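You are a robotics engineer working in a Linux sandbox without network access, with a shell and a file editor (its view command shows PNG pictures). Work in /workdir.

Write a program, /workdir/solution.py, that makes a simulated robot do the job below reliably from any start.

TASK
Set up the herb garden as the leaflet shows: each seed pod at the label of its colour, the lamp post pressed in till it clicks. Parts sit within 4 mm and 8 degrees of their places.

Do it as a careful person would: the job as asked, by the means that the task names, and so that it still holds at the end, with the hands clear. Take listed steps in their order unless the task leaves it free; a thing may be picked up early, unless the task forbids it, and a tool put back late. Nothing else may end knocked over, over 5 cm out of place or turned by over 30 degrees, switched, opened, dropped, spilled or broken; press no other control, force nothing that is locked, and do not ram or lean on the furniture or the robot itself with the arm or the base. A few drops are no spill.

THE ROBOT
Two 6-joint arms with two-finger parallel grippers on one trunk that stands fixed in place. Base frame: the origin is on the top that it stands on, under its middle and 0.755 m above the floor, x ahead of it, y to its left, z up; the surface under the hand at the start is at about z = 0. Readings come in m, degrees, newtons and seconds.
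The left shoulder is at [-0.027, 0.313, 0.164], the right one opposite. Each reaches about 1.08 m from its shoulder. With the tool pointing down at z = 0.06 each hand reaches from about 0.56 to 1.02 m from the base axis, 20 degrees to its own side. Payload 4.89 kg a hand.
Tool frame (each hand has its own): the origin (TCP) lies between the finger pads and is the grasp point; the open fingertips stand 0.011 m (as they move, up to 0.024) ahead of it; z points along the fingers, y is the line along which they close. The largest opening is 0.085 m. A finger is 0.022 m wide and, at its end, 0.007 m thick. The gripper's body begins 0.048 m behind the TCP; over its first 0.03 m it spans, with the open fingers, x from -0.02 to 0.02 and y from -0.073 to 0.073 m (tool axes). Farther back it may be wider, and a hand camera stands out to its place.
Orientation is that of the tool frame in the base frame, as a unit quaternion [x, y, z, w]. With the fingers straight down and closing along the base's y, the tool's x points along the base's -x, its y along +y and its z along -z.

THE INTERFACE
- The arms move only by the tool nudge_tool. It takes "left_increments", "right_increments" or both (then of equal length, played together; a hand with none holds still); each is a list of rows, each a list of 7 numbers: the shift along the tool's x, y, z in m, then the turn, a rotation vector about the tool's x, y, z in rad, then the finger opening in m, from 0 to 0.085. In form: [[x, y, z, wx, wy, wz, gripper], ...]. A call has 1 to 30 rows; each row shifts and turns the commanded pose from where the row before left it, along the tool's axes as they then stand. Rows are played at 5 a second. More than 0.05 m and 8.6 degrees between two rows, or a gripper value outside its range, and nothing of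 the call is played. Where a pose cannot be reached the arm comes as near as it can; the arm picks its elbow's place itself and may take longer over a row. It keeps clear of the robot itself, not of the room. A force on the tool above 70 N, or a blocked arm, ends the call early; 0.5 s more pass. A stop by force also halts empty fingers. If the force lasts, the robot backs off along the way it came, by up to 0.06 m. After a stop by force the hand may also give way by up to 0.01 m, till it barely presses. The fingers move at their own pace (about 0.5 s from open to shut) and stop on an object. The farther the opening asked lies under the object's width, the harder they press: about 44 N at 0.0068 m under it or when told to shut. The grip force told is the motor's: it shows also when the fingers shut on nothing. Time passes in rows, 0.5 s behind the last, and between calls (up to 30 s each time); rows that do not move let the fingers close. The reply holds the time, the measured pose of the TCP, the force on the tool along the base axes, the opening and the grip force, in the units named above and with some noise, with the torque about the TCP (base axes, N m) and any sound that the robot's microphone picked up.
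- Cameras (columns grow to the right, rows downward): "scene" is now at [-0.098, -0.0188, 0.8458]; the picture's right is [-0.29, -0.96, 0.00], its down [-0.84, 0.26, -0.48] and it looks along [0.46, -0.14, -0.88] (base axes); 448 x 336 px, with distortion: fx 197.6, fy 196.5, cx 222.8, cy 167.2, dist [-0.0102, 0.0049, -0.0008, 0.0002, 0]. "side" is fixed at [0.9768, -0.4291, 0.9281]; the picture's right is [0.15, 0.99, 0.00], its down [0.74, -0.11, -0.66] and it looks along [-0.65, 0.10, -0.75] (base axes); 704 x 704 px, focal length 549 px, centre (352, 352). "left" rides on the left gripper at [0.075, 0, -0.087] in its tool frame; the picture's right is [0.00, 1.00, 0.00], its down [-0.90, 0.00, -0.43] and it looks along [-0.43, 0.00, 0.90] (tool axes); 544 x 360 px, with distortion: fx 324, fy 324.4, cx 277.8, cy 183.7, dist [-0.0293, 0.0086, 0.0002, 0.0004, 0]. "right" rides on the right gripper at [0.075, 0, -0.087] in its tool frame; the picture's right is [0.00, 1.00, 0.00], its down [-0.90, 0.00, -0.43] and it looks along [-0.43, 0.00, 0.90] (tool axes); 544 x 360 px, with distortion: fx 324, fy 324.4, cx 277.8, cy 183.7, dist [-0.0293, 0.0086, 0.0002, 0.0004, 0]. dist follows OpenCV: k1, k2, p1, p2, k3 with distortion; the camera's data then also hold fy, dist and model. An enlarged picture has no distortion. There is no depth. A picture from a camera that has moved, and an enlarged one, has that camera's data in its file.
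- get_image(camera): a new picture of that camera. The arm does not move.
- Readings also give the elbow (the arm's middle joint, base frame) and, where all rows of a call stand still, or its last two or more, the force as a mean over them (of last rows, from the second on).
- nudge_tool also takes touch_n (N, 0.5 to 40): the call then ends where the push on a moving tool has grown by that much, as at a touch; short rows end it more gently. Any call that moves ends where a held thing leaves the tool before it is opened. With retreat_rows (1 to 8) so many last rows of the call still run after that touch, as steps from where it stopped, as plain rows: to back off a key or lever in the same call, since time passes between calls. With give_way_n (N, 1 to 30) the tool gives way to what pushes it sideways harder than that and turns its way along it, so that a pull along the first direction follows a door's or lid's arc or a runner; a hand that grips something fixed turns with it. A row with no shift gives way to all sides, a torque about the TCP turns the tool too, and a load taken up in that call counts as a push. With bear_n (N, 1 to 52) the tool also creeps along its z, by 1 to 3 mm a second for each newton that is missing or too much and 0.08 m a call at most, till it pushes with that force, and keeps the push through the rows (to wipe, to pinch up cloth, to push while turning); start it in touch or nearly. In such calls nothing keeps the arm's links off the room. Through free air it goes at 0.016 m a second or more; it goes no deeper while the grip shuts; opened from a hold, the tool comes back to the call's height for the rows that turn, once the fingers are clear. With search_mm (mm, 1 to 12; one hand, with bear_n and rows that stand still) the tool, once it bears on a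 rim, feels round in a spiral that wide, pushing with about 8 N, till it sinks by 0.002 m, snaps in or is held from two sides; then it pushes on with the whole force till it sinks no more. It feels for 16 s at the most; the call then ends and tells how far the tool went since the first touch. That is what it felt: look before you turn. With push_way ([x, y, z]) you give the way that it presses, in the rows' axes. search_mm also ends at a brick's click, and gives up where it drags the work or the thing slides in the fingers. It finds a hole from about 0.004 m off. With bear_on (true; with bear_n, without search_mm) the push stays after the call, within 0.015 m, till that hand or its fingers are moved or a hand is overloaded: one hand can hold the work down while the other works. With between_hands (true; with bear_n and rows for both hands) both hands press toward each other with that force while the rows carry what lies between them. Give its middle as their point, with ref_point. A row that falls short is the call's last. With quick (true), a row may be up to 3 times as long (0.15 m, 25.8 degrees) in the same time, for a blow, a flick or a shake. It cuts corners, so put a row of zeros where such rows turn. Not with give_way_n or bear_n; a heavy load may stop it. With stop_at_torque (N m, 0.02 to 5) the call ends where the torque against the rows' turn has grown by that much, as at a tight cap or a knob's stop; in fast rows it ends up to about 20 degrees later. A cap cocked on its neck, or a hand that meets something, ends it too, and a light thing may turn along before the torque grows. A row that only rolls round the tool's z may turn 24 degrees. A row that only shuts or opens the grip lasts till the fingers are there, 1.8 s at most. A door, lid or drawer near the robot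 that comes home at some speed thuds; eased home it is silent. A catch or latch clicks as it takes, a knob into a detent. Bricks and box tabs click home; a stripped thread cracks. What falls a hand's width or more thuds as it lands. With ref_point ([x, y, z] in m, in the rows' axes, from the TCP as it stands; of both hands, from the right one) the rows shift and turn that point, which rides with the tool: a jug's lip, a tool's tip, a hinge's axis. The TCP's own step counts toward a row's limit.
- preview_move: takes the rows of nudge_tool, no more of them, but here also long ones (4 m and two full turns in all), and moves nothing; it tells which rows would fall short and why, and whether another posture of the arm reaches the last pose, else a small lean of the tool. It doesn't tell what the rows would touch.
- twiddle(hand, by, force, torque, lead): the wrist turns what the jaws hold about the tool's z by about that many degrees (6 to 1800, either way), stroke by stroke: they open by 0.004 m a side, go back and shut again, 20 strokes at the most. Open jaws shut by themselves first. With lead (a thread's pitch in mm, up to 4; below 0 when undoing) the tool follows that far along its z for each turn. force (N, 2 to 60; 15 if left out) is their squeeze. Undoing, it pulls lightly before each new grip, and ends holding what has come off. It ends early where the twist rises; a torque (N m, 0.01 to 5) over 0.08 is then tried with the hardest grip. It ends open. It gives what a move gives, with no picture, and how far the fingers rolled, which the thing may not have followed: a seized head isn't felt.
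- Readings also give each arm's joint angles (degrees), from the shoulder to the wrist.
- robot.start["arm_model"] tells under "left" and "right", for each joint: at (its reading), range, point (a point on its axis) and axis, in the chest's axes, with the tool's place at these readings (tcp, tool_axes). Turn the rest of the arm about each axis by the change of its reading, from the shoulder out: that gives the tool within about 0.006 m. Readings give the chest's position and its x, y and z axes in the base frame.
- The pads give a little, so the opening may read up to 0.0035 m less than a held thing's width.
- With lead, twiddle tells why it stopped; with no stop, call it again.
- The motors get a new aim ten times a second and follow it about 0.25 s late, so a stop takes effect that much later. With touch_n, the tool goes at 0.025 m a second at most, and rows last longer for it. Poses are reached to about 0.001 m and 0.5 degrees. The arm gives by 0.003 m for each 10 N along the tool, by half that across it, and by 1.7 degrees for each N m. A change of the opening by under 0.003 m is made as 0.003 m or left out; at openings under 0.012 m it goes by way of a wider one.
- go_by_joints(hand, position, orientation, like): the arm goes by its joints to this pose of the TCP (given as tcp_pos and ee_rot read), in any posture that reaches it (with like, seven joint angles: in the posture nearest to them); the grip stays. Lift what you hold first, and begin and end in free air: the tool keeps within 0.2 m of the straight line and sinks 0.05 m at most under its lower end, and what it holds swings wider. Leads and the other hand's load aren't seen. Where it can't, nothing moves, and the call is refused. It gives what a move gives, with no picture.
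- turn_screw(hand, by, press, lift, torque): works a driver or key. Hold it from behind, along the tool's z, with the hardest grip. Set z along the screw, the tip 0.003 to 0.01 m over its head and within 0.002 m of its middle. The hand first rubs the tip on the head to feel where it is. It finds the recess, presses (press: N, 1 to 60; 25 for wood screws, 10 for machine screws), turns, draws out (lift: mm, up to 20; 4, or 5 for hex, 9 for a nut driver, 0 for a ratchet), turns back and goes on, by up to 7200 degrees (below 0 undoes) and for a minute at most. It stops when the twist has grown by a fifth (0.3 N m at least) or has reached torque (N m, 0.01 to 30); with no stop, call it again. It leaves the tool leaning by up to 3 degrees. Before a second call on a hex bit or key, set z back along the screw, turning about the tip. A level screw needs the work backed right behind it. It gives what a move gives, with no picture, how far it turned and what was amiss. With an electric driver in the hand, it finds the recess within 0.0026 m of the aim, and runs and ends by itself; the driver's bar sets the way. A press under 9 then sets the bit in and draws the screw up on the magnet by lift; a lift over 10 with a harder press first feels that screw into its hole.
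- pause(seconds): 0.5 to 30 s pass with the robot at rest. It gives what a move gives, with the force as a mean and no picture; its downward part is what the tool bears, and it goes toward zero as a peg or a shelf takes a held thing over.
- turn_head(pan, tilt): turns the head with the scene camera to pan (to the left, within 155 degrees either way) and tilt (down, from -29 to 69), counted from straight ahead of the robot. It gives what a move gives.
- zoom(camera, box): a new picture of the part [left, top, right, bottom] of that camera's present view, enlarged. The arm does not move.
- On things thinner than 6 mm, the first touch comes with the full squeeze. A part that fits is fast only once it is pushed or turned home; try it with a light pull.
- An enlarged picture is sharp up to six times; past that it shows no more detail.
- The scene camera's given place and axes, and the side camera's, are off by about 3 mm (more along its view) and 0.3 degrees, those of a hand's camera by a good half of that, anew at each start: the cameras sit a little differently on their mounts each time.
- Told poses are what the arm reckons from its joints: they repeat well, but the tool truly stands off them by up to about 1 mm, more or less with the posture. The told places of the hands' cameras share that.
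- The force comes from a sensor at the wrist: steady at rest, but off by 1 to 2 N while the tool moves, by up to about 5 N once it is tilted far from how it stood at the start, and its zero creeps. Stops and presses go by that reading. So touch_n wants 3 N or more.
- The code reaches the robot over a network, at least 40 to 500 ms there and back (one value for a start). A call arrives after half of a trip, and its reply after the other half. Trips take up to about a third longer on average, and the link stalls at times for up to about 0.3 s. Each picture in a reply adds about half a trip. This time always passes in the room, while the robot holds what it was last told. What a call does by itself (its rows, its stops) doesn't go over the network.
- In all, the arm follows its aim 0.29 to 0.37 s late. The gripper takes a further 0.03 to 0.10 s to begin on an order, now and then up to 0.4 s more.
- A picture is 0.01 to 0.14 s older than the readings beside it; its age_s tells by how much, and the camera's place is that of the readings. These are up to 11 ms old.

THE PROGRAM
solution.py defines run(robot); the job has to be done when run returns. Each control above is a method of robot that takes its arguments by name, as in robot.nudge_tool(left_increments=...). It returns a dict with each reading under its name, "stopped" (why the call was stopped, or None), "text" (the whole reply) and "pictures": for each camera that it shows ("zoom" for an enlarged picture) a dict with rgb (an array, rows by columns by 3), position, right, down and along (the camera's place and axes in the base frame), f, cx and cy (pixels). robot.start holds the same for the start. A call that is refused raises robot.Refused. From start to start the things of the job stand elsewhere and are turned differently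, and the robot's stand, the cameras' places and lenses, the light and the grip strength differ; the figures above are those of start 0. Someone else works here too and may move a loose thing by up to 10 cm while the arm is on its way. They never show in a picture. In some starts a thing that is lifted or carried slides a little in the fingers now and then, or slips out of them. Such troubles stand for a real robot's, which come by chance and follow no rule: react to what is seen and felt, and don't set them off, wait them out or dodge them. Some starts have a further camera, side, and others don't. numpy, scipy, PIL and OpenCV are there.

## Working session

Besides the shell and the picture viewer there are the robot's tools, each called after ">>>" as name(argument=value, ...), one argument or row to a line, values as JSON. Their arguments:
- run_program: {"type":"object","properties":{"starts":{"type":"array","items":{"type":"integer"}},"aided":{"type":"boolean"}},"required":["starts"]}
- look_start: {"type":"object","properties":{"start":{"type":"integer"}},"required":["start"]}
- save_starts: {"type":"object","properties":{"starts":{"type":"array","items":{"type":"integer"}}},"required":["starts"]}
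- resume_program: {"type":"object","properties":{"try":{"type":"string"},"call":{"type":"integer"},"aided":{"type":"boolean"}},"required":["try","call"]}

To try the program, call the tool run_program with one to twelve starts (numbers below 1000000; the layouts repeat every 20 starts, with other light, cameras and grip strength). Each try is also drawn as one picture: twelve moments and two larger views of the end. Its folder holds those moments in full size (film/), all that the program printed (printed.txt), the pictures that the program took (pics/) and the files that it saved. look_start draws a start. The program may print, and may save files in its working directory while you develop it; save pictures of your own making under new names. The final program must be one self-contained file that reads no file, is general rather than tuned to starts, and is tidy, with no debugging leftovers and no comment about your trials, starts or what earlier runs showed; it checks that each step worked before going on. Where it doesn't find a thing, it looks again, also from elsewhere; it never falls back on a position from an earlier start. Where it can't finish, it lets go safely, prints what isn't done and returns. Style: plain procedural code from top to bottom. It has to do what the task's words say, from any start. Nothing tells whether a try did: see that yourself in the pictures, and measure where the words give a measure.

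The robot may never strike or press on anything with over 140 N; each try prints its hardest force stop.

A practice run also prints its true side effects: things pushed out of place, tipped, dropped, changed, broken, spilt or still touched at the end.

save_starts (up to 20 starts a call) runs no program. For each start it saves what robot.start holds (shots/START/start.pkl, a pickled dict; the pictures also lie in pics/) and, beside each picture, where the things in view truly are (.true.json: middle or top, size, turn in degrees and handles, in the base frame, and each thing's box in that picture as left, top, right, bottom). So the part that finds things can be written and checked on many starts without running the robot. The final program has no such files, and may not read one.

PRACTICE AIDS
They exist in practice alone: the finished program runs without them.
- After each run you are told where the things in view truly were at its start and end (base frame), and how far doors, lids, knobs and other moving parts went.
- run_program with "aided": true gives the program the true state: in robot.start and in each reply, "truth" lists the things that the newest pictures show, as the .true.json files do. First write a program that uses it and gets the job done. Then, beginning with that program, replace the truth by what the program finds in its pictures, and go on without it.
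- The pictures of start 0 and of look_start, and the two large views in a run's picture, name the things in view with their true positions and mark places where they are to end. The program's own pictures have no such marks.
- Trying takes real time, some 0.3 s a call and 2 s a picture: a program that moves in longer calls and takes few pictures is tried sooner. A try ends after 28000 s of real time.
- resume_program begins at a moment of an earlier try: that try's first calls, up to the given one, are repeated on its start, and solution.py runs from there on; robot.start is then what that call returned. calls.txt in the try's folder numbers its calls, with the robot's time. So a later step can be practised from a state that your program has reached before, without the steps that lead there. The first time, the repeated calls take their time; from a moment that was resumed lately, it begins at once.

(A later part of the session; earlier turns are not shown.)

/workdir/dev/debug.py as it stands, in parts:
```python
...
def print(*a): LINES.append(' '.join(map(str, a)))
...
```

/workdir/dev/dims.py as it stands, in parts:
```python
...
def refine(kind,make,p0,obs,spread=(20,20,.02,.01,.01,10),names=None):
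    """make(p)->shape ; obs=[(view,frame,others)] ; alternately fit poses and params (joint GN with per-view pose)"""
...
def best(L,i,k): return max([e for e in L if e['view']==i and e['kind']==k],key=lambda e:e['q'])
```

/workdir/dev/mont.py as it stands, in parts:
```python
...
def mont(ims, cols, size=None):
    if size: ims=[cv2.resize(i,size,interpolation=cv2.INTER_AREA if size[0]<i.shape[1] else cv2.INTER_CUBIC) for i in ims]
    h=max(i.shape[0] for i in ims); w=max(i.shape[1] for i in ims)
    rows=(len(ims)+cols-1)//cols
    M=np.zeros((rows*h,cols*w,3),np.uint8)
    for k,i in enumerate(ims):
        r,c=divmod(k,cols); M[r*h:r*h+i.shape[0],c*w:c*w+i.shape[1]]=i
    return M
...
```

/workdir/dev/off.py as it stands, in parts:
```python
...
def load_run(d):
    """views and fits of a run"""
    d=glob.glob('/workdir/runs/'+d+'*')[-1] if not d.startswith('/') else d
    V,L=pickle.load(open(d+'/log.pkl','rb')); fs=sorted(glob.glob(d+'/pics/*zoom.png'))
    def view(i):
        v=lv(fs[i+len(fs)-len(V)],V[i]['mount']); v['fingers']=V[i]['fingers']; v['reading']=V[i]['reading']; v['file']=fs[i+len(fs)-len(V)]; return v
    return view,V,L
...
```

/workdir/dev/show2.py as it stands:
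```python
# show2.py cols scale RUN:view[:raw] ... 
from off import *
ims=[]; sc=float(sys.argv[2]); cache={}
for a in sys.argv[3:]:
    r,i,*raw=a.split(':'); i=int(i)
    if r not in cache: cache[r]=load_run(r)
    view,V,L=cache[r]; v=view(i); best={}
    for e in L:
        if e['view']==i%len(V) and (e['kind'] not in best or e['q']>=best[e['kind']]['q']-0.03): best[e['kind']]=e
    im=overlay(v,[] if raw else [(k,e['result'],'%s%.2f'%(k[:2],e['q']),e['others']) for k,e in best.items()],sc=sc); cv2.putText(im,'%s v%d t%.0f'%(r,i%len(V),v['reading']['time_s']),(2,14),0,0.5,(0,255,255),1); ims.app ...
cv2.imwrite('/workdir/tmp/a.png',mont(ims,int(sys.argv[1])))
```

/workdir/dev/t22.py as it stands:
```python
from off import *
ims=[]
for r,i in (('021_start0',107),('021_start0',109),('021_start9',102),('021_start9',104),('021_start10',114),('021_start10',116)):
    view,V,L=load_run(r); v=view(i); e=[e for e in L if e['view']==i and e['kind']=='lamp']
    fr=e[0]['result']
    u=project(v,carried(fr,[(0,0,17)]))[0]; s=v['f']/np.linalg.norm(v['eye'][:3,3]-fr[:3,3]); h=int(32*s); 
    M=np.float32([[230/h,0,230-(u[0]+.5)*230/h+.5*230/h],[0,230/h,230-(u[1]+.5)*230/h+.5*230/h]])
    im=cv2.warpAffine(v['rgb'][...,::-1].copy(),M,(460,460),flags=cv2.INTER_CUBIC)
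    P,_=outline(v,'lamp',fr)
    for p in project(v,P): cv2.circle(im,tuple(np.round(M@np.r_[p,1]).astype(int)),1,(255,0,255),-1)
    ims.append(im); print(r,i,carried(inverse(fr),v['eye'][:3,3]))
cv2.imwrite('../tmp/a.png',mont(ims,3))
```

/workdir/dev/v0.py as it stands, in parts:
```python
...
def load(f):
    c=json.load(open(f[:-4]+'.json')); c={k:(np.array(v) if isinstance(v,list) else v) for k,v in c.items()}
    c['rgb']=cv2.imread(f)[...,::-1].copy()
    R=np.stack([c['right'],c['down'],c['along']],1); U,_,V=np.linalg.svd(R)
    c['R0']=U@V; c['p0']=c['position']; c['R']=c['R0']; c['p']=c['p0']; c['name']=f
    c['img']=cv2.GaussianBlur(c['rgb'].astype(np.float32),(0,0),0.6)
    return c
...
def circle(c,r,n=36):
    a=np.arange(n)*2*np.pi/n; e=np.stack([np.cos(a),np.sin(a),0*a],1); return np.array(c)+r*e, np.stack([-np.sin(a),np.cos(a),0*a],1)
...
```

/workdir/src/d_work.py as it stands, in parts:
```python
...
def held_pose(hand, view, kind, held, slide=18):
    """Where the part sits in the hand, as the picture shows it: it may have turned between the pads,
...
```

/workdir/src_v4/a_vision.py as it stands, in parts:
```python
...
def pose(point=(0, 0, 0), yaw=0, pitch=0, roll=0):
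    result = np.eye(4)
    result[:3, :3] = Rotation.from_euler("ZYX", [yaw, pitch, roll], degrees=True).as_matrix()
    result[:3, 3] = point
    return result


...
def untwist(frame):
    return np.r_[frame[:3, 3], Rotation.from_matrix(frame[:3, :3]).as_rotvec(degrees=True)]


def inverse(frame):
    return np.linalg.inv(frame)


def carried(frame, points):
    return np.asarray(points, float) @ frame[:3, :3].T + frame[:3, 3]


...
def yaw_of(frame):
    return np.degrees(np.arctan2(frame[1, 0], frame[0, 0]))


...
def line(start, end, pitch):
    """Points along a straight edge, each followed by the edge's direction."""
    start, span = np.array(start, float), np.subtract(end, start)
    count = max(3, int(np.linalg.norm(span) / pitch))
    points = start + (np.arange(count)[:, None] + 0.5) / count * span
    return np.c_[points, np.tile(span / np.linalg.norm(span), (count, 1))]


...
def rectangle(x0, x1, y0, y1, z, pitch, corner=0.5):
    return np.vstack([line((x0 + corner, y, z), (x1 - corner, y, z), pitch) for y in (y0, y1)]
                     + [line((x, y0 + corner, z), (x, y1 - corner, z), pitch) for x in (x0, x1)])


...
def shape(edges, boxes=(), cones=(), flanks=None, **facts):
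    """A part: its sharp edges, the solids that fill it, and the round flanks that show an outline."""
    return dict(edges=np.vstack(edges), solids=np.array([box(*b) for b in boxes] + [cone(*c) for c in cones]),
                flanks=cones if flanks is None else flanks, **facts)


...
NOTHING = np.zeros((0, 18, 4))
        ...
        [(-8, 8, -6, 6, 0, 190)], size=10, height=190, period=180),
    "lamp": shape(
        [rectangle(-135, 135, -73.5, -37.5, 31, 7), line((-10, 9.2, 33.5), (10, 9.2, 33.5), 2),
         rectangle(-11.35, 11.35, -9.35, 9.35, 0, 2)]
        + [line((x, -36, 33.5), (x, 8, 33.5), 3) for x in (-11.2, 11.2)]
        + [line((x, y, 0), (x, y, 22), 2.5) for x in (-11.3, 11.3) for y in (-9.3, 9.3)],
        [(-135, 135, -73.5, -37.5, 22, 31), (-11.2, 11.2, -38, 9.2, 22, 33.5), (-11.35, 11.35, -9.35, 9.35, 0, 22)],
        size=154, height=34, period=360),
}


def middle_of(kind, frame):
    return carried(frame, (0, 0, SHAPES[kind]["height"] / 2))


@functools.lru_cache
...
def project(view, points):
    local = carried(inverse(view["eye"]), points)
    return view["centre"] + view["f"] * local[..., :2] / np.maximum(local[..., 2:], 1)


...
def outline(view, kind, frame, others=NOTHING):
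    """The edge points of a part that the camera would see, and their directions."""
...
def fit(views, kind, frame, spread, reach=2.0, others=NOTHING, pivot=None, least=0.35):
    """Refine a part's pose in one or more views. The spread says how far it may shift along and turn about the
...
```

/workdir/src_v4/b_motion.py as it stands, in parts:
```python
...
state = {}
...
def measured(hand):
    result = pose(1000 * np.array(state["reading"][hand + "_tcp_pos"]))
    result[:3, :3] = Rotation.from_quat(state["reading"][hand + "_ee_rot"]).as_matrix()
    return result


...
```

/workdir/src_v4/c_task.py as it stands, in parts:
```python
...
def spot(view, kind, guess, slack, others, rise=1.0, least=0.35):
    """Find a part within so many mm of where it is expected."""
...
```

```bash
cd /workdir && python3 dev/digest.py 021 200 | head -120; tail -60 runs/021_start10/log.txt | cut -c1-220
```

```text
021_start0 The herb garden is set up. | 
     pod 2: SLID[-0.34 0.18 0.54 -0.03 1. -0.01]v50
     pod 3: FELL again
     dome 1: sight basket 0.45 v68 sight basket 0.46 v69
     dome 2: FELL again sight basket 0.43 v75
     dome 3: sight basket 0.50 v80
     dome 4: sight basket 0.53 v85
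     dome 5: FELL again sight basket 0.51 v92 sight basket 0.52 v93
     post: snap20.1
     lamp: SLID[-0.01 -0.49 -0.54 -0.22 1.5 0.05]v108 felt
021_start1 The herb garden is set up. | 
     circulator: felt
     deck: SLID[ 0.99 1.11 8.88 -0.15 -0.04 -0.07]v12 sight tank 0.54 v12
     pod 2: SLID[-1.07 -0. 1.61 -0.02 1.27 -0. ]v50
     dome 1: FELL again sight basket 0.49 v68 sight basket 0.48 v69
     dome 2: sight basket 0.53 v73
     dome 3: sight basket 0.53 v78
     dome 4: sight basket 0.45 v83
     dome 5: SLID[-2.93 -0.09 -2.05 -0.35 -8.44 -0.04]v88
     post: snap23.7
     lamp: SLID[ 0.71 0.99 -0.17 0.16 1.48 0.12]v104 sight post 0.50 v104 sight post 0.55 v105 felt
021_start3 The herb garden is set up. | 
     deck: FELL again
     gauge: SLID[ 0.63 -0.22 -1.31 -1.01 -1.23 0.02]v18
     dome 1: sight basket 0.41 v68 sight basket 0.45 v69
     dome 2: sight basket 0.45 v73 sight basket 0.52 v74
     dome 3: sight basket 0.43 v78
     dome 4: sight basket 0.45 v83 sight basket 0.54 v84
     dome 5: sight basket 0.44 v88 sight basket 0.54 v89
     post: SLID[ 0.66 -0.36 -2.59 0.05 -1.04 -0.05]v93 snap18.4
     lamp: SLID[ 1.23 -0.96 -0.01 -0.13 1.7 -0.17]v104
021_start6 The herb garden is set up. | 
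     circulator: SLID[-0.59 0.35 -0.41 -0.02 1.4 -1.7 ]v7
     deck: sight tank 0.54 v12
     pod 2: SLID[ 0.56 -0.14 -1.64 0.02 0.81 0. ]v51
     dome 1: sight basket 0.41 v67 sight basket 0.53 v68
     dome 2: FELL again sight basket 0.50 v74
     dome 3: sight basket 0.45 v79 sight basket 0.51 v80
     dome 4: sight basket 0.47 v84 sight basket 0.48 v85
     dome 5: sight basket 0.42 v89 sight basket 0.50 v90
     post: SLID[-2.02 0.84 1.85 0.16 -0.07 0.01]v94 again snap16.0
     lamp: SLID[ 0.44 0.98 -0.22 0.18 1.73 0.12]v107 sight post 0.55 v107
021_start9 The herb garden is set up. | 
     dome 1: sight basket 0.47 v67
     dome 2: sight basket 0.46 v72
     dome 3: sight basket 0.46 v77 sight basket 0.54 v78
     dome 4: sight basket 0.53 v82
     dome 5: sight basket 0.46 v87
     post: snap23.2
     lamp: felt
021_start10 Not done: lamp | Stopped: the deck was not found.
     basket 2: hover basket 0.00 v28
     basket 5: SLID[-0.46 0.04 -2.21 0.04 0.02 0.01]v43
     pod 2: SLID[-0.93 -0.28 2.03 0.11 1.57 0.02]v52
     dome 1: sight basket 0.45 v68 sight basket 0.47 v69
     dome 2: FELL fallen?v73 exam(179.35 2.44 True 0.72 True)v74 exam(178.97 -3.57 True 0.59 True)v75 noplan noplan noplan tilts 50/40 again fallen?v78 exam(91.47 3.44 True 0.0 True)v79 exam(63.97 -6.09 True 0.27 
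     dome 3: sight basket 0.55 v89
     dome 4: sight basket 0.50 v94
     dome 5: sight basket 0.47 v99 sight basket 0.50 v100
     post: snap28.6
     lamp: sight post 0.00 v115 sight post 0.00 v116 again
circulator:hover circulator 0.95-0.97 | circulator:in hand 0.31-0.45 | circulator:sight pen 0.63-0.84 | circulator:check 0.70-0.87 | deck:hover deck 0.79-0.97 | deck:in hand 0.26-0.30 | deck:sight tank 0.54-0.71 | deck:check 0.83-0.92 | gauge:hover gauge 0.63-0.87 | gauge:in hand 0.61-0.82 | gauge:sight deck 0.77-0.93 | gauge:check 0.78-0.95 | basket:hover basket 0.00-0.89 | basket:in hand 0.46-0.65 | basket:sight deck 0.76-0.95 | basket:check 0.76-0.91 | pod:sight deck 0.78-1.00 | pod:hover pod 0.91-1.00 | pod:in hand 0.57-0.83 | pod:check 0.69-0.94 | dome:hover dome 0.56-0.88 | dome:in hand 0.47-1.09 | dome:sight basket 0.41-0.65 | dome:check 0.77-0.92 | post:hover post 0.70-0.79 | post:in hand 0.22-0.37 | post:sight socket 0.93-0.99 | post:check 0.76-0.92 | lamp:sight deck 0.84-0.96 | lamp:check 0.56-0.88 | lamp:hover lamp 0.80-0.97 | lamp:in hand 0.19-0.31 | lamp:sight post 0.00-0.74
  . plan dome at [ 247.75 -549.52    5.73] cost -7.12 depth 8.21 tilts 9.98 9.98 turns 73.28 2.0 refused 0 (v97 t740)
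  . hover dome [ 247.22 -550.04    6.33] moved [-0.52 -0.52  0.6   0.03 -0.01  0.01] 0.87 (v98 t744)
  . grip 40.3 18.8 [ 0.16 -0.48 -0.19 -0.08 -0.02 -0.2 ] [0.7, -0.1, -0.3] (v98 t749)
  . way [ 49.  99. 124.] (v98 t749)
  . in hand [ 0.18 -0.05  0.   -0.05 -0.01 -0.04] 0.8 (v99 t757)
  . sight basket 5 [-0.34  0.55  0.    0.    0.   -0.  ] 0.47 (v99 t757)
  . in hand [-0.04  0.15  0.04 -0.02  0.04 -0.02] 0.84 (v100 t759)
  . sight basket 5 [-0.34  0.05  0.02 -0.    0.01  0.  ] 0.5 (v100 t759)
  .   at 19 [-0.03 -0.29 18.33  0.02  0.22 -0.06] [0.8, 0.0, -0.4] (v100 t762)
  .   at 4 [ 0.13 -0.21  4.23  0.02  0.11 -0.06] [0.6, -0.1, -0.3] (v100 t764)
    [right t=766] [ 211.3 -202.1  111. ] [0.9, -0.1, 0.0] stopped in row 6 (right hand): TOUCH
  .   at -3 [ 0.08  0.   -0.17  0.02  0.11 -0.06] [0.9, -0.1, 0.0] (v100 t766)
  . check [ 0.24 -0.02  0.2  -0.    0.   -0.  ] 0.78 (v101 t771)
  CP dome 5 t=770.8
post
  . seen lam(375,88)0.99 pos(501,67)0.69 (v102 t783)
  . plan post at [500.54  66.72   4.99] cost -12.27 depth 15.0 tilts 0.08 0.0 turns 110.07 82.2 refused 0 (v102 t783)
  . hover post [499.01  67.04   4.9 ] moved [ 0.19  1.55 -0.09  0.05  0.03  5.45] 0.75 (v103 t789)
  . grip 12.0 38.9 [-0.37 -0.4  -0.02  0.14 -0.04 -0.17] [-0.4, -0.6, 1.6] (v103 t795)
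  . way [ 53. 103. 128. 103.] (v103 t795)
  . in hand [ 0.49 -0.04  0.16  0.03 -0.12  0.01] 0.3 (v104 t803)
  . sight socket [ 0.91  0.52  0.   -0.    0.   -0.06] 0.99 (v104 t803)
  . in hand [ 0.18  0.27 -0.04  0.11 -0.33  0.05] 0.28 (v105 t805)
  . sight socket [-0.14 -0.09  0.01  0.    0.   -0.03] 0.95 (v105 t805)
  CP overpost t=804.9
  .   at 36 [-0.47 -0.17 36.75  0.12  0.04  0.16] [0.3, -0.1, 0.7] (v105 t810)
  .   at 4 [-1.47  0.36  3.76  0.14  0.15  0.16] [-0.3, -0.1, 1.1] (v105 t812)
    [left t=814] [ 332.5 -202.8  191. ] [0.1, -0.4, 1.1] stopped in row 5 (left hand): TOUCH
  .   at -3 [-1.34  0.41  1.36  0.14  0.15  0.16] [0.1, -0.4, 1.1] (v105 t814)
  . check [ 0.35  0.02  0.05 -0.05  0.01  0.19] 0.87 (v106 t818)
    [left t=822] [ 332.6 -202.8  235. ] [0.3, -0.5, 2.0] stopped in row 8 (left hand): TOUCH
  .   press 8 [ 0.27 -0.66  0.67] [0.1, -0.4, 7.6] (v106 t824)
  .   press 12 [ 0.67 -1.06  0.47] [0.3, -0.4, 11.5] (v106 t825)
  .   press 16 [ 0.57 -0.56  0.37] [0.1, -0.3, 16.9] (v106 t826)
  .   press 20 [ 0.87 -0.76  0.37] [-0.3, -0.5, 18.8] (v106 t828)
  .   press 24 [ 0.77 -1.16  0.27] [-0.8, -0.4, 22.7] (v106 t830)
    [left t=831] [ 332.9 -203.   233.7] [-1.2, 2.9, 28.6] heard: snap
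  .   press 28 [ 0.47 -0.66 -0.53] [-1.2, 2.9, 28.6] (v106 t831)
  CP post t=832.8
lamp
  . sight deck [ 0.24 -0.39 -0.02  0.01  0.   -0.22] 0.95 (v107 t837)
  . check [-0.39 -0.27  0.09  0.    0.02  0.  ] 0.8 (v108 t837)
  . check [ 0.21 -0.15  0.    0.01 -0.02 -0.  ] 0.72 (v109 t837)
  . check [-0.23  0.37 -0.05  0.05 -0.01 -0.05] 0.87 (v110 t837)
  . check [ 0.02  0.29  0.02  0.   -0.01 -0.  ] 0.79 (v111 t837)
  . check [ 0.44  0.6   0.01  0.01 -0.03  0.  ] 0.86 (v112 t837)
  . seen lam(374,87)0.98 (v113 t842)
  . plan lamp at [374.2   87.48   5.6 ] cost -5.07 depth 16.0 tilts 0.01 0.05 turns -61.12 -7.93 refused 0 (v113 t842)
  . hover lamp [374.24  88.     7.1 ] moved [-0.05 -0.52  1.5  -0.   -0.01  0.  ] 0.97 (v114 t851)
  . grip 22.8 38.5 [ 0.29 -0.39  0.27 -0.02 -0.17  0.13] [-0.2, 0.0, 1.1] (v114 t857)
  . way [ 71.  96. 121. 146. 221. 246.] (v114 t857)
  . in hand [-0.35 -0.01 -0.02 -0.   -0.07  0.05] 0.29 (v115 t867)
  . sight post [ 0.  0.  0. -0. -0.  0.] 0.0 (v115 t867)
  . in hand [ 0.15 -0.09 -0.13 -0.01 -0.06  0.03] 0.19 (v116 t868)
  . sight post [ 0.  0.  0. -0. -0.  0.] 0.0 (v116 t868)
  . way [246. 221. 196. 146. 121.  96.  71.] (v116 t868)
  . in hand [ 0.44 -0.11 -0.42  0.    0.14  0.19] 0.31 (v117 t879)
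    [left t=885] [374.2  93.1  35.9] [0.1, -0.4, 0.8] stopped in row 9 (left hand): TOUCH
Stopped: the deck was not found.
Not done: lamp
```

```bash
cd /workdir/dev && python3 t22.py && python3 - <<'E'
import pickle
for r in ('021_start0','021_start1','021_start3','021_start6','021_start9'):
    t=open('/workdir/runs/%s/log.txt'%r).read()
    print(r); print('\n'.join(l[:200] for l in t[t.index('\nlamp\n'):].split('\n')[8:]))
E
```

```text
021_start0 107 [ -0.59  51.46 181.59]
021_start0 109 [ -0.29  54.07 129.27]
021_start9 102 [ -1.33  66.22 169.16]
021_start9 104 [  0.31  64.48 117.58]
021_start10 114 [  1.47 -82.7  170.67]
021_start10 116 [  0.72 -83.8  116.95]
021_start0
  . seen lam(376,87)0.98 (v106 t830)
  . plan lamp at [375.89  87.24   5.35] cost -8.53 depth 14.31 tilts 10.01 9.98 turns 113.22 -128.19 refused 0 (v106 t830)
  . hover lamp [375.55  86.91   5.95] moved [ 0.34  0.33  0.6  -0.01  0.03  0.04] 0.83 (v107 t836)
  . grip 22.8 44.1 [-0.35  0.74 -0.21  0.13  0.06  0.02] [0.4, -0.3, 1.2] (v107 t841)
  . way [ 71.  96. 121. 196. 221. 246.] (v107 t841)
  . in hand [-0.78 -0.46 -0.08 -0.07  0.21  0.14] 0.19 SLID [-0.01 -0.49 -0.54 -0.22  1.5   0.05] 0.24 (v108 t856)
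  . sight post [-0.15  0.48 -0.   -0.04 -0.01 -0.2 ] 0.65 (v108 t856)
  . in hand [ 0.24 -0.11  0.12 -0.03 -0.12 -0.04] 0.25 (v109 t858)
  . sight post [ 0.05 -0.12 -0.01 -0.01  0.01  0.57] 0.66 (v109 t858)
  CP overlamp t=858.0
    [left t=865] [ 387.8 -154.2  242.8] [0.2, 0.0, 0.8] stopped in row 4 (left hand): TOUCH
  .   at 18 [-0.47 -0.89 23.25 -0.11 -0.17 -0.2 ] [0.2, 0.0, 0.8] (v109 t865)
    [left t=871] [ 388.5 -154.7  220.9] [1.0, -0.1, 2.1] the left tool went since the first touch: [0.0007, -0.0004, -0.0219] | stopped in row 8 (left hand): it sank and bears again, or is held from t
  .   felt [-0.18 -0.62  1.25 -0.92  0.16  0.06] [1.0, -0.1, 2.1] (v109 t871)
    [left t=872] [ 388.6 -154.7  220.9] [0.8, 0.2, 1.1] stopped in row 4 (left hand): TOUCH
  .   at -3 [-0.18 -0.52  1.25 -0.92  0.16  0.06] [0.8, 0.2, 1.1] (v109 t872)
  . check [ 0.29 -0.19 -0.04  0.02 -0.    0.98] 0.64 (v110 t877)
  CP lamp t=876.9
The herb garden is set up.

021_start1
  . seen lam(375,88)0.99 (v102 t918)
  . plan lamp at [374.7   87.78   5.04] cost -11.56 depth 16.0 tilts 0.01 0.07 turns 118.71 -2.4 refused 0 (v102 t918)
  . hover lamp [374.75  87.21   6.54] moved [-0.05  0.57  1.5  -0.01  0.03  0.06] 0.81 (v103 t924)
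  . grip 22.9 34.7 [-0.69  0.16  0.25 -0.09 -0.13  0.02] [1.0, -0.5, 0.6] (v103 t931)
  . way [ 71.  96. 121. 146. 196. 221. 246.] (v103 t931)
  . in hand [0.18 1.01 0.04 0.02 0.33 0.17] 0.24 SLID [ 0.71  0.99 -0.17  0.16  1.48  0.12] 0.29 (v104 t943)
  . sight post [-0.74  0.29 -0.    0.    0.02  1.46] 0.5 (v104 t943)
  . in hand [ 0.04 -0.36  0.03  0.    0.07  0.07] 0.27 (v105 t945)
  . sight post [-0.79 -0.18 -0.    0.02  0.04 -0.85] 0.55 (v105 t945)
  CP overlamp t=945.0
    [left t=953] [ 256.9 -114.3  240.8] [0.6, -0.2, 0.9] stopped in row 5 (left hand): TOUCH
  .   at 18 [ 0.07 -0.46 22.96  0.1  -0.18 -0.21] [0.6, -0.2, 0.9] (v105 t953)
    [left t=961] [ 257.3 -113.4  218.3] [1.1, -0.3, 1.1] the left tool went since the first touch: [0.0006, 0.001, -0.0224] | stopped in row 8 (left hand): it sank and bears again, or is held from two
  .   felt [ 0.69  0.74  0.61  1.32  0.24 -0.16] [1.1, -0.3, 1.1] (v105 t961)
    [left t=963] [ 257.5 -113.4  218.3] [0.9, -0.6, 0.9] stopped in row 4 (left hand): TOUCH
  .   at -3 [ 0.86  0.63  0.61  1.32  0.24 -0.16] [0.9, -0.6, 0.9] (v105 t963)
  . check [ 0.73 -0.8  -0.2   0.06 -0.01 -0.18] 0.68 (v106 t968)
  CP lamp t=967.8
The herb garden is set up.

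021_start3
  . seen lam(368,106)0.99 (v102 t847)
  . plan lamp at [368.26 105.89   5.62] cost -8.48 depth 14.31 tilts 10.01 9.91 turns 114.7 -128.03 refused 0 (v102 t847)
  . hover lamp [369.03 105.32   6.73] moved [-0.74  0.61  1.11 -0.   -0.03  0.  ] 0.8 (v103 t853)
  . grip 22.8 34.5 [-0.1  -0.2   0.5   0.02  0.01 -0.04] [0.5, 1.0, 2.1] (v103 t859)
  . way [ 71. 121. 146. 196. 221. 246.] (v103 t859)
  . in hand [ 0.46 -0.92  0.03 -0.03  0.03 -0.11] 0.18 SLID [ 1.23 -0.96 -0.01 -0.13  1.7  -0.17] 0.25 (v104 t874)
  . sight post [-0.73  1.63 -0.   -0.05 -0.01 -0.06] 0.74 (v104 t874)
  . in hand [-0.59  0.26 -0.1  -0.01  0.08 -0.16] 0.27 (v105 t876)
  . sight post [ 0.25 -0.29 -0.   -0.01 -0.02  1.11] 0.66 (v105 t876)
  CP overlamp t=875.9
  .   at 18 [-0.14  0.02 17.35 -0.05  0.16 -0.07] [0.2, 0.3, 0.5] (v105 t884)
  .   at 4 [-0.15  0.06  4.85 -0.05  0.16 -0.07] [-0.3, 0.3, -0.5] (v105 t885)
    [left t=887] [ 384.7 -141.3  220.1] [0.0, 0.2, 1.2] stopped in row 7 (left hand): TOUCH
  .   at -3 [-0.15 -0.03  0.95 -0.05  0.16 -0.07] [0.0, 0.2, 1.2] (v105 t887)
  . check [ 0.49  0.08 -0.13 -0.   -0.03  0.55] 0.56 (v106 t892)
  CP lamp t=892.4
The herb garden is set up.

021_start6
  . seen lam(376,87)0.99 (v105 t800)
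  . plan lamp at [375.86  87.43   5.4 ] cost -11.36 depth 16.0 tilts 0.01 0.01 turns 118.57 -35.46 refused 0 (v105 t800)
  . hover lamp [375.12  87.15   6.78] moved [ 0.73  0.28  1.38 -0.02  0.04  0.13] 0.82 (v106 t806)
  . grip 22.7 30.0 [-0.5   0.14 -0.94  0.03 -0.19  0.22] [0.3, 0.3, 0.5] (v106 t812)
  . way [ 71. 121. 146. 196. 221. 246.] (v106 t812)
  . in hand [-0.37  0.98  0.02  0.06  0.21 -0.04] 0.22 SLID [ 0.44  0.98 -0.22  0.18  1.73  0.12] 0.26 (v107 t823)
  . sight post [-0.89 -0.01 -0.    0.02 -0.02  1.71] 0.55 (v107 t823)
  . in hand [ 0.04 -0.08  0.09  0.04 -0.05  0.22] 0.26 (v108 t825)
  . sight post [-0.21 -0.32 -0.    0.03 -0.01 -0.64] 0.65 (v108 t825)
  CP overlamp t=824.8
  .   at 18 [ 0.19  0.31 17.95  0.02 -0.14  0.27] [0.3, -0.3, -0.5] (v108 t832)
  .   at 4 [-0.01 -0.03  4.14 -0.05 -0.05  0.27] [0.1, -0.9, -0.3] (v108 t834)
    [left t=836] [354.1 -95.1 219.7] [0.4, -0.1, -0.9] stopped in row 6 (left hand): TOUCH
  .   at -3 [0.07 0.19 0.67 0.19 0.01 0.27] [0.4, -0.1, -0.9] (v108 t836)
  . check [ 0.26 -1.05 -0.19  0.05  0.   -0.46] 0.62 (v109 t840)
  CP lamp t=840.1
The herb garden is set up.

021_start9
  . seen lam(377,86)0.98 (v101 t840)
  . plan lamp at [376.73  86.08   5.49] cost -12.75 depth 16.0 tilts 0.01 0.1 turns 118.82 146.69 refused 0 (v101 t840)
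  . hover lamp [375.88  86.42   6.28] moved [ 0.85 -0.34  0.79 -0.03  0.04  0.05] 0.9 (v102 t846)
  . grip 22.8 38.9 [-0.32 -0.54  0.34 -0.17 -0.02  0.27] [-0.4, 0.1, 0.1] (v102 t852)
  . way [ 71.  96. 121. 146. 221. 246.] (v102 t852)
  . in hand [ 0.59 -0.35  0.03  0.08 -0.43 -0.26] 0.26 (v103 t862)
  . sight post [ 1.72  0.38 -0.01  0.    0.03  0.41] 0.57 (v103 t862)
  . in hand [-0.04  0.21  0.09  0.   -0.45  0.02] 0.24 (v104 t864)
  . sight post [ 0.15 -0.04 -0.01  0.01  0.02  1.18] 0.59 (v104 t864)
  CP overlamp t=863.8
    [left t=871] [ 359.  -173.7  240.3] [-0.2, 0.6, 0.3] stopped in row 5 (left hand): TOUCH
  .   at 18 [-0.21  0.99 22.33  0.15 -0.02  0.02] [-0.2, 0.6, 0.3] (v104 t871)
    [left t=885] [ 358.7 -172.7  218.2] [-0.3, -0.5, 0.4] the left tool went since the first touch: [-0.0002, 0.0008, -0.0221] | stopped in row 8 (left hand): it sank and bears again, or is held from 
  .   felt [ 0.04 -0.38  0.16 -0.42 -0.06 -0.23] [-0.3, -0.5, 0.4] (v104 t885)
    [left t=887] [ 358.8 -172.8  218.2] [-0.7, 0.1, 0.5] stopped in row 4 (left hand): TOUCH
  .   at -3 [-0.05 -0.27  0.16 -0.42 -0.06 -0.23] [-0.7, 0.1, 0.5] (v104 t887)
  . check [-0.46 -0.07 -0.07  0.03 -0.02 -1.66] 0.6 (v105 t892)
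  CP lamp t=891.7
The herb garden is set up.
```

View /workdir/tmp/a.png

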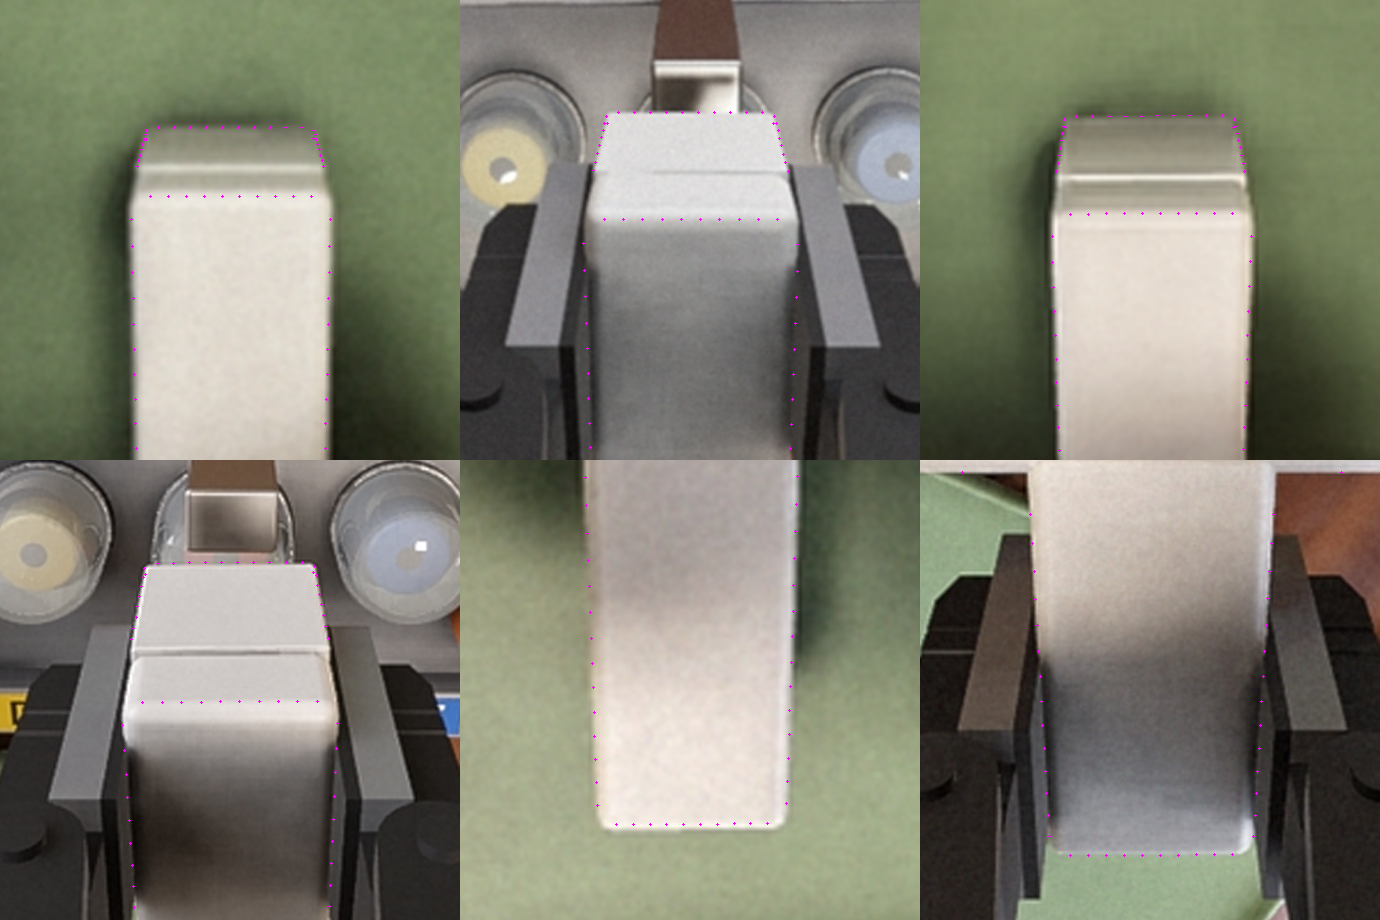

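```bash
cd /workdir/dev && python3 - <<'E'
import json,glob
for f in sorted(glob.glob('/workdir/shots/0/pics/*true.json'))[:4]:
    d=json.load(open(f))
    for t in (d if isinstance(d,list) else d.get('things',d)):
        if 'lamp' in str(t): print(f[-25:],t)
E
cat > t23.py <<'E'
from dims import *
def make(p):
    bx,y0,y1,bz,ax,seam,top,sx,sy,back=p
    return shape([rectangle(-bx,bx,y0,y1,bz,7,corner=2), line((-10,sy,seam),(10,sy,seam),2), rectangle(-sx,sx,-sy,sy,0,2)]
        +[line((x,-36,top),(x,7,top),3) for x in (-ax,ax)]
        +[line((x,y,0),(x,y,22),2.5) for x in (-sx,sx) for y in (-sy,sy)],
        [(-bx,bx,y0,y1,22,bz),(-ax,ax,-38,sy,22,top),(-sx,sx,-sy,sy,0,22)],size=154,height=34,period=360)
obs=[]
for r in ('021_start0','021_start1','021_start3','021_start6','021_start9','021_start10'):
    view,V,L=load_run(r)
    ids=sorted({e['view'] for e in L if e['kind']=='lamp' and e['q']>0.7 and abs(e['result'][2,3]-6)<3})
    print(r,ids)
    for i in ids:
        e=best(L,i,'lamp'); T=e['result'].copy(); T=pose((T[0,3],T[1,3],6),yaw_of(T))
        if abs(V[i]['mount']-np.eye(4)).max()>0: obs.append((view(i),T,NOTHING))
print(len(obs))
fr=refine('lamp',make,[135,-73.5,-37.5,31,11.35,22,32.5,11.35,9.35,0],obs)
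E
python3 t23.py
```

```text
021_start0 [5, 10, 14, 95, 106, 107]
021_start1 [5, 10, 14, 91, 102, 103]
021_start3 [5, 10, 12, 16, 91, 102, 103]
021_start6 [5, 10, 14, 92, 105, 106]
021_start9 [5, 10, 14, 90, 101, 102]
021_start10 [5, 10, 14, 102, 113, 114]
37
lamp params [134.06 -72.74 -37.34  32.95  11.37  20.24  32.88  11.43   8.42   0.  ] +- [0.04 0.29 0.29 0.1  0.01 0.14 0.28 0.02 0.29 0.5 ] q [0.97 0.96 0.97 0.97 0.96 0.85 0.97 0.97 0.97 0.96 0.99 0.82 0.97 0.98 0.97 0.97 0.97 0.97 0.86 0.96 0.97 0.96 0.97 0.97 0.88 0.97 0.97 0.97 0.98 0.97 0.86 0.97 0.97
 0.97 0.97 0.96 0.93]
```

```bash
cd /workdir/dev && python3 show2.py 2 1.25 021_start0:107 021_start0:108 021_start0:110 021_start10:114 021_start10:115 021_start3:106
```

```text
(no output)
```

View /workdir/tmp/a.png

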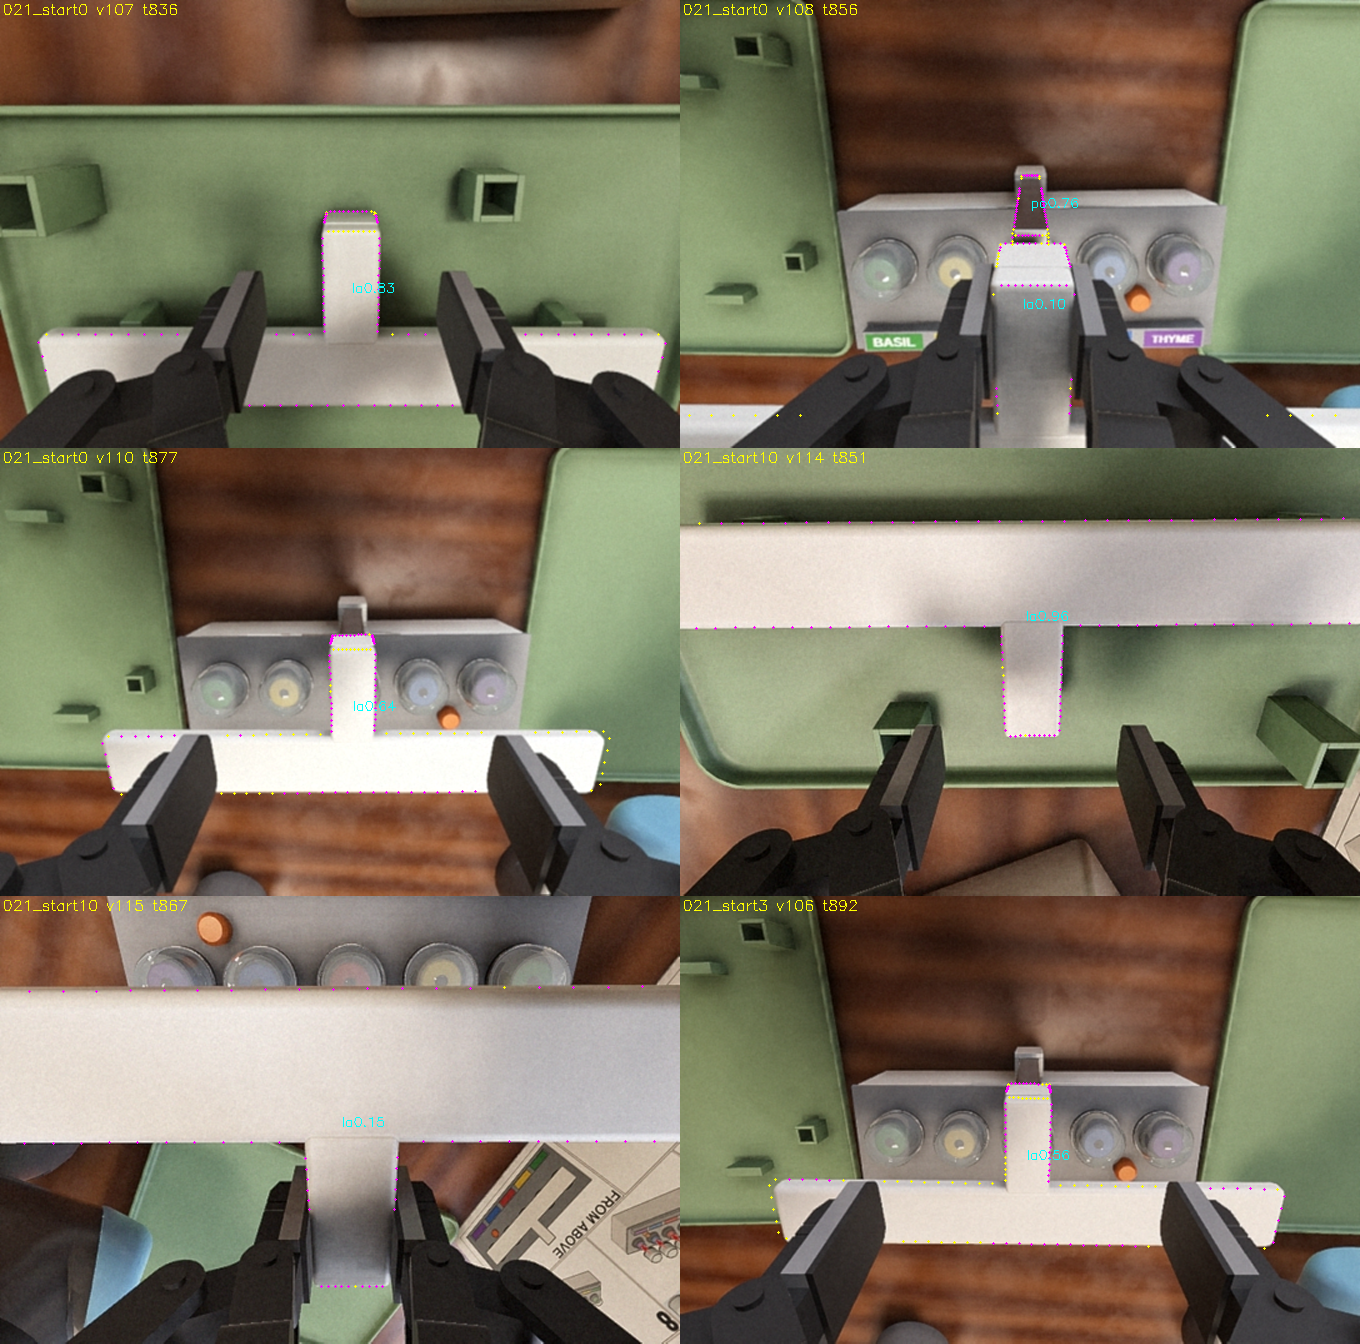

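```bash
cd /workdir && python3 - <<'E'
import re
p='src/a_vision.py'; s=open(p).read()
a=s.index('    "lamp": shape('); b=s.index('}\n\n\ndef middle_of')
s=s[:a]+'''    "lamp": shape(
        [rectangle(-134.2, 134.2, -73, -38, 32.9, 7, corner=2), rectangle(-11.35, 11.35, -9.35, 9.35, 0, 1.5),
         line((-10, 9.35, 22), (10, 9.35, 22), 2), line((-10, 9.1, 33.3), (10, 9.1, 33.3), 5)]
        + [line((x, -36, 32.8), (x, 7, 32.8), 3) for x in (-11.35, 11.35)]
        + [line((x, y, 0), (x, y, 22), 2.5) for x in (-11.35, 11.35) for y in (-9.35, 9.35)],
        [(-134.2, 134.2, -73, -38, 22, 32.9), (-11.35, 11.35, -38, 9.1, 22, 33), (-11.35, 11.35, -9.35, 9.35, 0, 22)],
        size=154, height=34, period=360),
'''+s[b:]
open(p,'w').write(s)
E
cd dev; cat > t24.py <<'E'
from dims import *
for r,h in (('021_start0',107),('021_start1',103),('021_start3',103),('021_start6',106),('021_start9',102),('021_start10',114)):
    view,V,L=load_run(r); print(r)
    g=[e for e in L if e['view']==h and e['kind']=='lamp']; old=g[-1]['result']
    v=view(h); fr,q=spot(v,'lamp',g[0]['guess'],8,NOTHING,3,0.2); print(' hover',untwist(inverse(old)@fr),q)
    fr[2,3]=6; fr=fit([v],'lamp',fr,(5,5,.1,.1,.1,3),2)[0]; print(' hover',untwist(inverse(old)@fr))
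    v=view(h+1); e=[e for e in L if e['view']==h+1 and e['kind']=='lamp'][0]
    state['reading']=v['reading']; held=inverse(measured('left'))@e['guess']@inverse(old)@fr
    held[1,3]-=carried(held,(0,-6,22))[1]
    held=held_pose('left',v,'lamp',held)
    v=view(h+2); state['reading']=v['reading']; held=held_pose('left',v,'lamp',held,2)
    e=[e for e in L if e['view']==h+2 and e['kind']=='lamp']; print(' vs old',untwist(inverse(max(e,key=lambda e:e['q'])['result'])@measured('left')@held))
    if r!='021_start10':
        v=view(h+3); e=[e for e in L if e['view']==h+3 and e['kind']=='lamp'][0]
        fr,q=spot(v,'lamp',e['guess'],5,e['others'],0.3,0.2); print(' check',untwist(inverse(e['guess'])@fr),q)
        fr,q=fit([v],'lamp',fr,(2,2,.3,3,3,3),3,e['others'],pivot=e['guess']@pose((0,0,15))); print(' check',untwist(inverse(e['guess'])@fr),q)
E
python3 t24.py
```

```text
021_start0
 hover [ 0.03  0.46 -0.95 -0.01 -0.01  0.02] 0.7372881355932204
 hover [ 0.04  1.04 -0.02  0.01 -0.02  0.12]
  . in hand [-0.8  -0.39  0.02  0.06 -0.15 -0.18] 0.25
  . in hand [ 0.01 -0.19  0.13 -0.09 -0.17  0.38] 0.23
 vs old [-0.1  -0.08  0.03 -1.79  0.23 -0.11]
 check [ 0.25 -0.06 -0.18  0.03 -0.    0.34] 0.6086956521739131
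 check [ 0.01  0.11 -0.33  1.67  0.63  0.04] 0.8161764705882353
021_start1
 hover [-0.   -0.41 -1.65  0.03 -0.06  0.6 ] 0.7377049180327869
 hover [-0.01  0.76 -0.05  0.04 -0.05  0.62]
  . in hand [ 0.2   1.06 -0.02  0.12 -0.13  0.  ] 0.26
  . in hand [-0.   -0.39  0.08 -0.04 -0.17  0.41] 0.26
 vs old [-0.    0.23  0.05  1.74 -0.08  0.45]
 check [ 0.72  0.78 -0.21  0.03 -0.   -0.19] 0.6805555555555556
 check [ 0.64  0.25 -0.35  1.76  0.19 -0.3 ] 0.7379310344827587
021_start3
 hover [-0.01  0.59 -0.7   0.01  0.02  0.09] 0.7966101694915254
 hover [-0.09  0.84 -0.07  0.02  0.03  0.27]
  . in hand [ 0.11 -0.97 -0.03 -0.03  0.22 -0.03] 0.2 SLID [ 0.04 -0.94  0.57  0.14  1.93 -0.18] 0.26
  . in hand [-0.56  0.26 -0.02 -0.1  -0.18  0.06] 0.26
 vs old [-0.07 -0.14 -0.4  -0.72  0.21  0.11]
 check [ 0.39 -0.26 -0.23  0.04  0.01 -0.57] 0.7111111111111111
 check [ 0.49 -0.15 -0.37  1.57 -0.21 -0.44] 0.8823529411764706
021_start6
 hover [ 0.05  0.43 -0.67  0.05 -0.03 -0.38] 0.7272727272727273
 hover [ 0.09  0.77 -0.07  0.08 -0.04 -0.4 ]
  . in hand [0.01 0.99 0.09 0.02 0.02 0.08] 0.29
  . in hand [-0.15 -0.06  0.12  0.04 -0.24 -0.18] 0.29
 vs old [ 0.13  0.83  1.48  1.42  0.05 -0.07]
 check [ 0.35  0.45 -0.24  0.03 -0.01 -0.53] 0.6551724137931034
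 check [ 0.28  0.32 -0.41  1.49  0.09 -0.51] 0.821917808219178
021_start9
 hover [ 0.04 -0.13 -1.53  0.05 -0.06  0.47] 0.7666666666666667
 hover [-0.    0.58 -0.04  0.07 -0.05  0.68]
  . in hand [-0.35 -0.33 -0.02  0.   -0.05  0.21] 0.24
  . in hand [-0.08  0.19 -0.03  0.02  0.06  0.13] 0.26
 vs old [ 0.02 -0.95 -1.42 -2.09 -0.14  0.12]
 check [-0.41  0.7  -0.19  0.03  0.   -2.21] 0.6363636363636364
 check [-0.38  0.55 -0.37  1.7  -0.16 -2.16] 0.8125
021_start10
 hover [ 0.14 -0.92  2.79  0.    0.   -0.  ] 0.9166666666666666
 hover [ 0.01 -0.72 -0.03 -0.   -0.   -0.01]
  . in hand [-0.33 -0.03 -0.14  0.02  0.1   0.06] 0.22
  . in hand [ 0.   -0.09 -0.07 -0.   -0.07  0.01] 0.16
 vs old [ 0.02 -0.64  0.01 -0.16 -0.03 -0.  ]
```

```bash
cd /workdir/dev; cat > t25.py <<'E'
from dims import *
ims=[]
for r,ids in (('021_start0',(95,106,107)),('021_start1',(91,102,103)),('021_start3',(91,102,103)),('021_start6',(92,105,106)),('021_start9',(90,101,102)),('021_start10',(102,113,114))):
    view,V,L=load_run(r); vs=[view(i) for i in ids]
    fr=[e for e in L if e['view']==ids[-1] and e['kind']=='lamp'][-1]['result']
    f2,q=fit(vs,'lamp',fr,(5,5,5,3,3,3),2,pivot=fr); f2,q=fit(vs,'lamp',f2,(5,5,5,3,3,3),1,pivot=fr)
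    print(r,untwist(inverse(fr)@f2),q,[carried(inverse(fr),v['eye'][:3,3]).round() for v in vs])
    if r in('021_start9','021_start10'):
        v=vs[-1]
        for c in ((0,0,17),(0,-50,30),(-110,-55,30)):
            u=project(v,carried(f2,[c]))[0]; s=v['f']/np.linalg.norm(v['eye'][:3,3]-carried(f2,c)); h=int(32*s)
            M=np.float32([[230/h,0,230-(u[0])*230/h],[0,230/h,230-(u[1])*230/h]])
            im=cv2.warpAffine(v['rgb'][...,::-1].copy(),M,(460,460),flags=cv2.INTER_CUBIC)
            P,_=outline(v,'lamp',f2)
            for p in project(v,P): cv2.circle(im,tuple(np.round(M@np.r_[p,1]).astype(int)),1,(255,0,255),-1)
            ims.append(im)
cv2.imwrite('../tmp/a.png',mont(ims,3))
E
python3 t25.py; grep -h lamp ../shots/0/pics/*.true.json | head -3; python3 -c "
import json;d=json.load(open('/workdir/shots/0/pics/000_side.true.json'));print(str(d)[:600])"
```

```text
021_start0 [-0.21 -0.9  -3.2  -1.31  0.2  -0.03] 0.9036827195467422 [array([  0., -63., 445.]), array([ -0., -62., 445.]), array([ -1.,  51., 182.])]
021_start1 [-0.11 -0.84 -2.57 -1.08  0.3   0.07] 0.927170868347339 [array([  2., -60., 445.]), array([ -1., -61., 445.]), array([  1.,  70., 169.])]
021_start3 [ 0.29 -0.88 -3.2  -1.24  0.05 -0.01] 0.8804347826086957 [array([ -7., -44., 443.]), array([ -9., -44., 442.]), array([  1.,  50., 179.])]
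021_start6 [-0.1  -0.43 -1.99 -0.69 -0.3  -0.1 ] 0.9060773480662984 [array([  3., -64., 446.]), array([  2., -63., 445.]), array([  2.,  68., 171.])]
021_start9 [-0.17  0.37 -0.81 -0.02  0.15  0.05] 0.8426966292134831 [array([ -0., -65., 442.]), array([ -1., -65., 443.]), array([ -1.,  66., 169.])]
021_start10 [-0.12  0.7   0.31  0.87  0.11  0.01] 0.9076923076923077 [array([ -0., -60., 445.]), array([ -1., -59., 446.]), array([  2., -83., 171.])]
{'time_s': 0.0, 'things': [{'name': 'herb garden tank', 'centre': [0.334, -0.156, 0.038], 'size': [0.3, 0.144, 0.076], 'yaw': -88.0, 'tilt': 0, 'foot_top_z': [0.0, 0.076], 'box': [359, 347, 520, 432]}, {'name': 'water circulator', 'centre': [0.25, 0.067, 0.025], 'size': [0.04, 0.03, 0.038], 'yaw': 0.0, 'tilt': 0, 'foot_top_z': [0.006, 0.044], 'box': [515, 344, 537, 367]}, {'name': 'planting deck', 'centre': [0.375, 0.231, 0.019], 'size': [0.3, 0.12, 0.026], 'yaw': -180.0, 'tilt': 0, 'foot_top_z': [0.006, 0.032], 'box': [567, 337, 689, 460]}, {'name': 'water gauge', 'centre': [0.315, 0.067, 0.0
```

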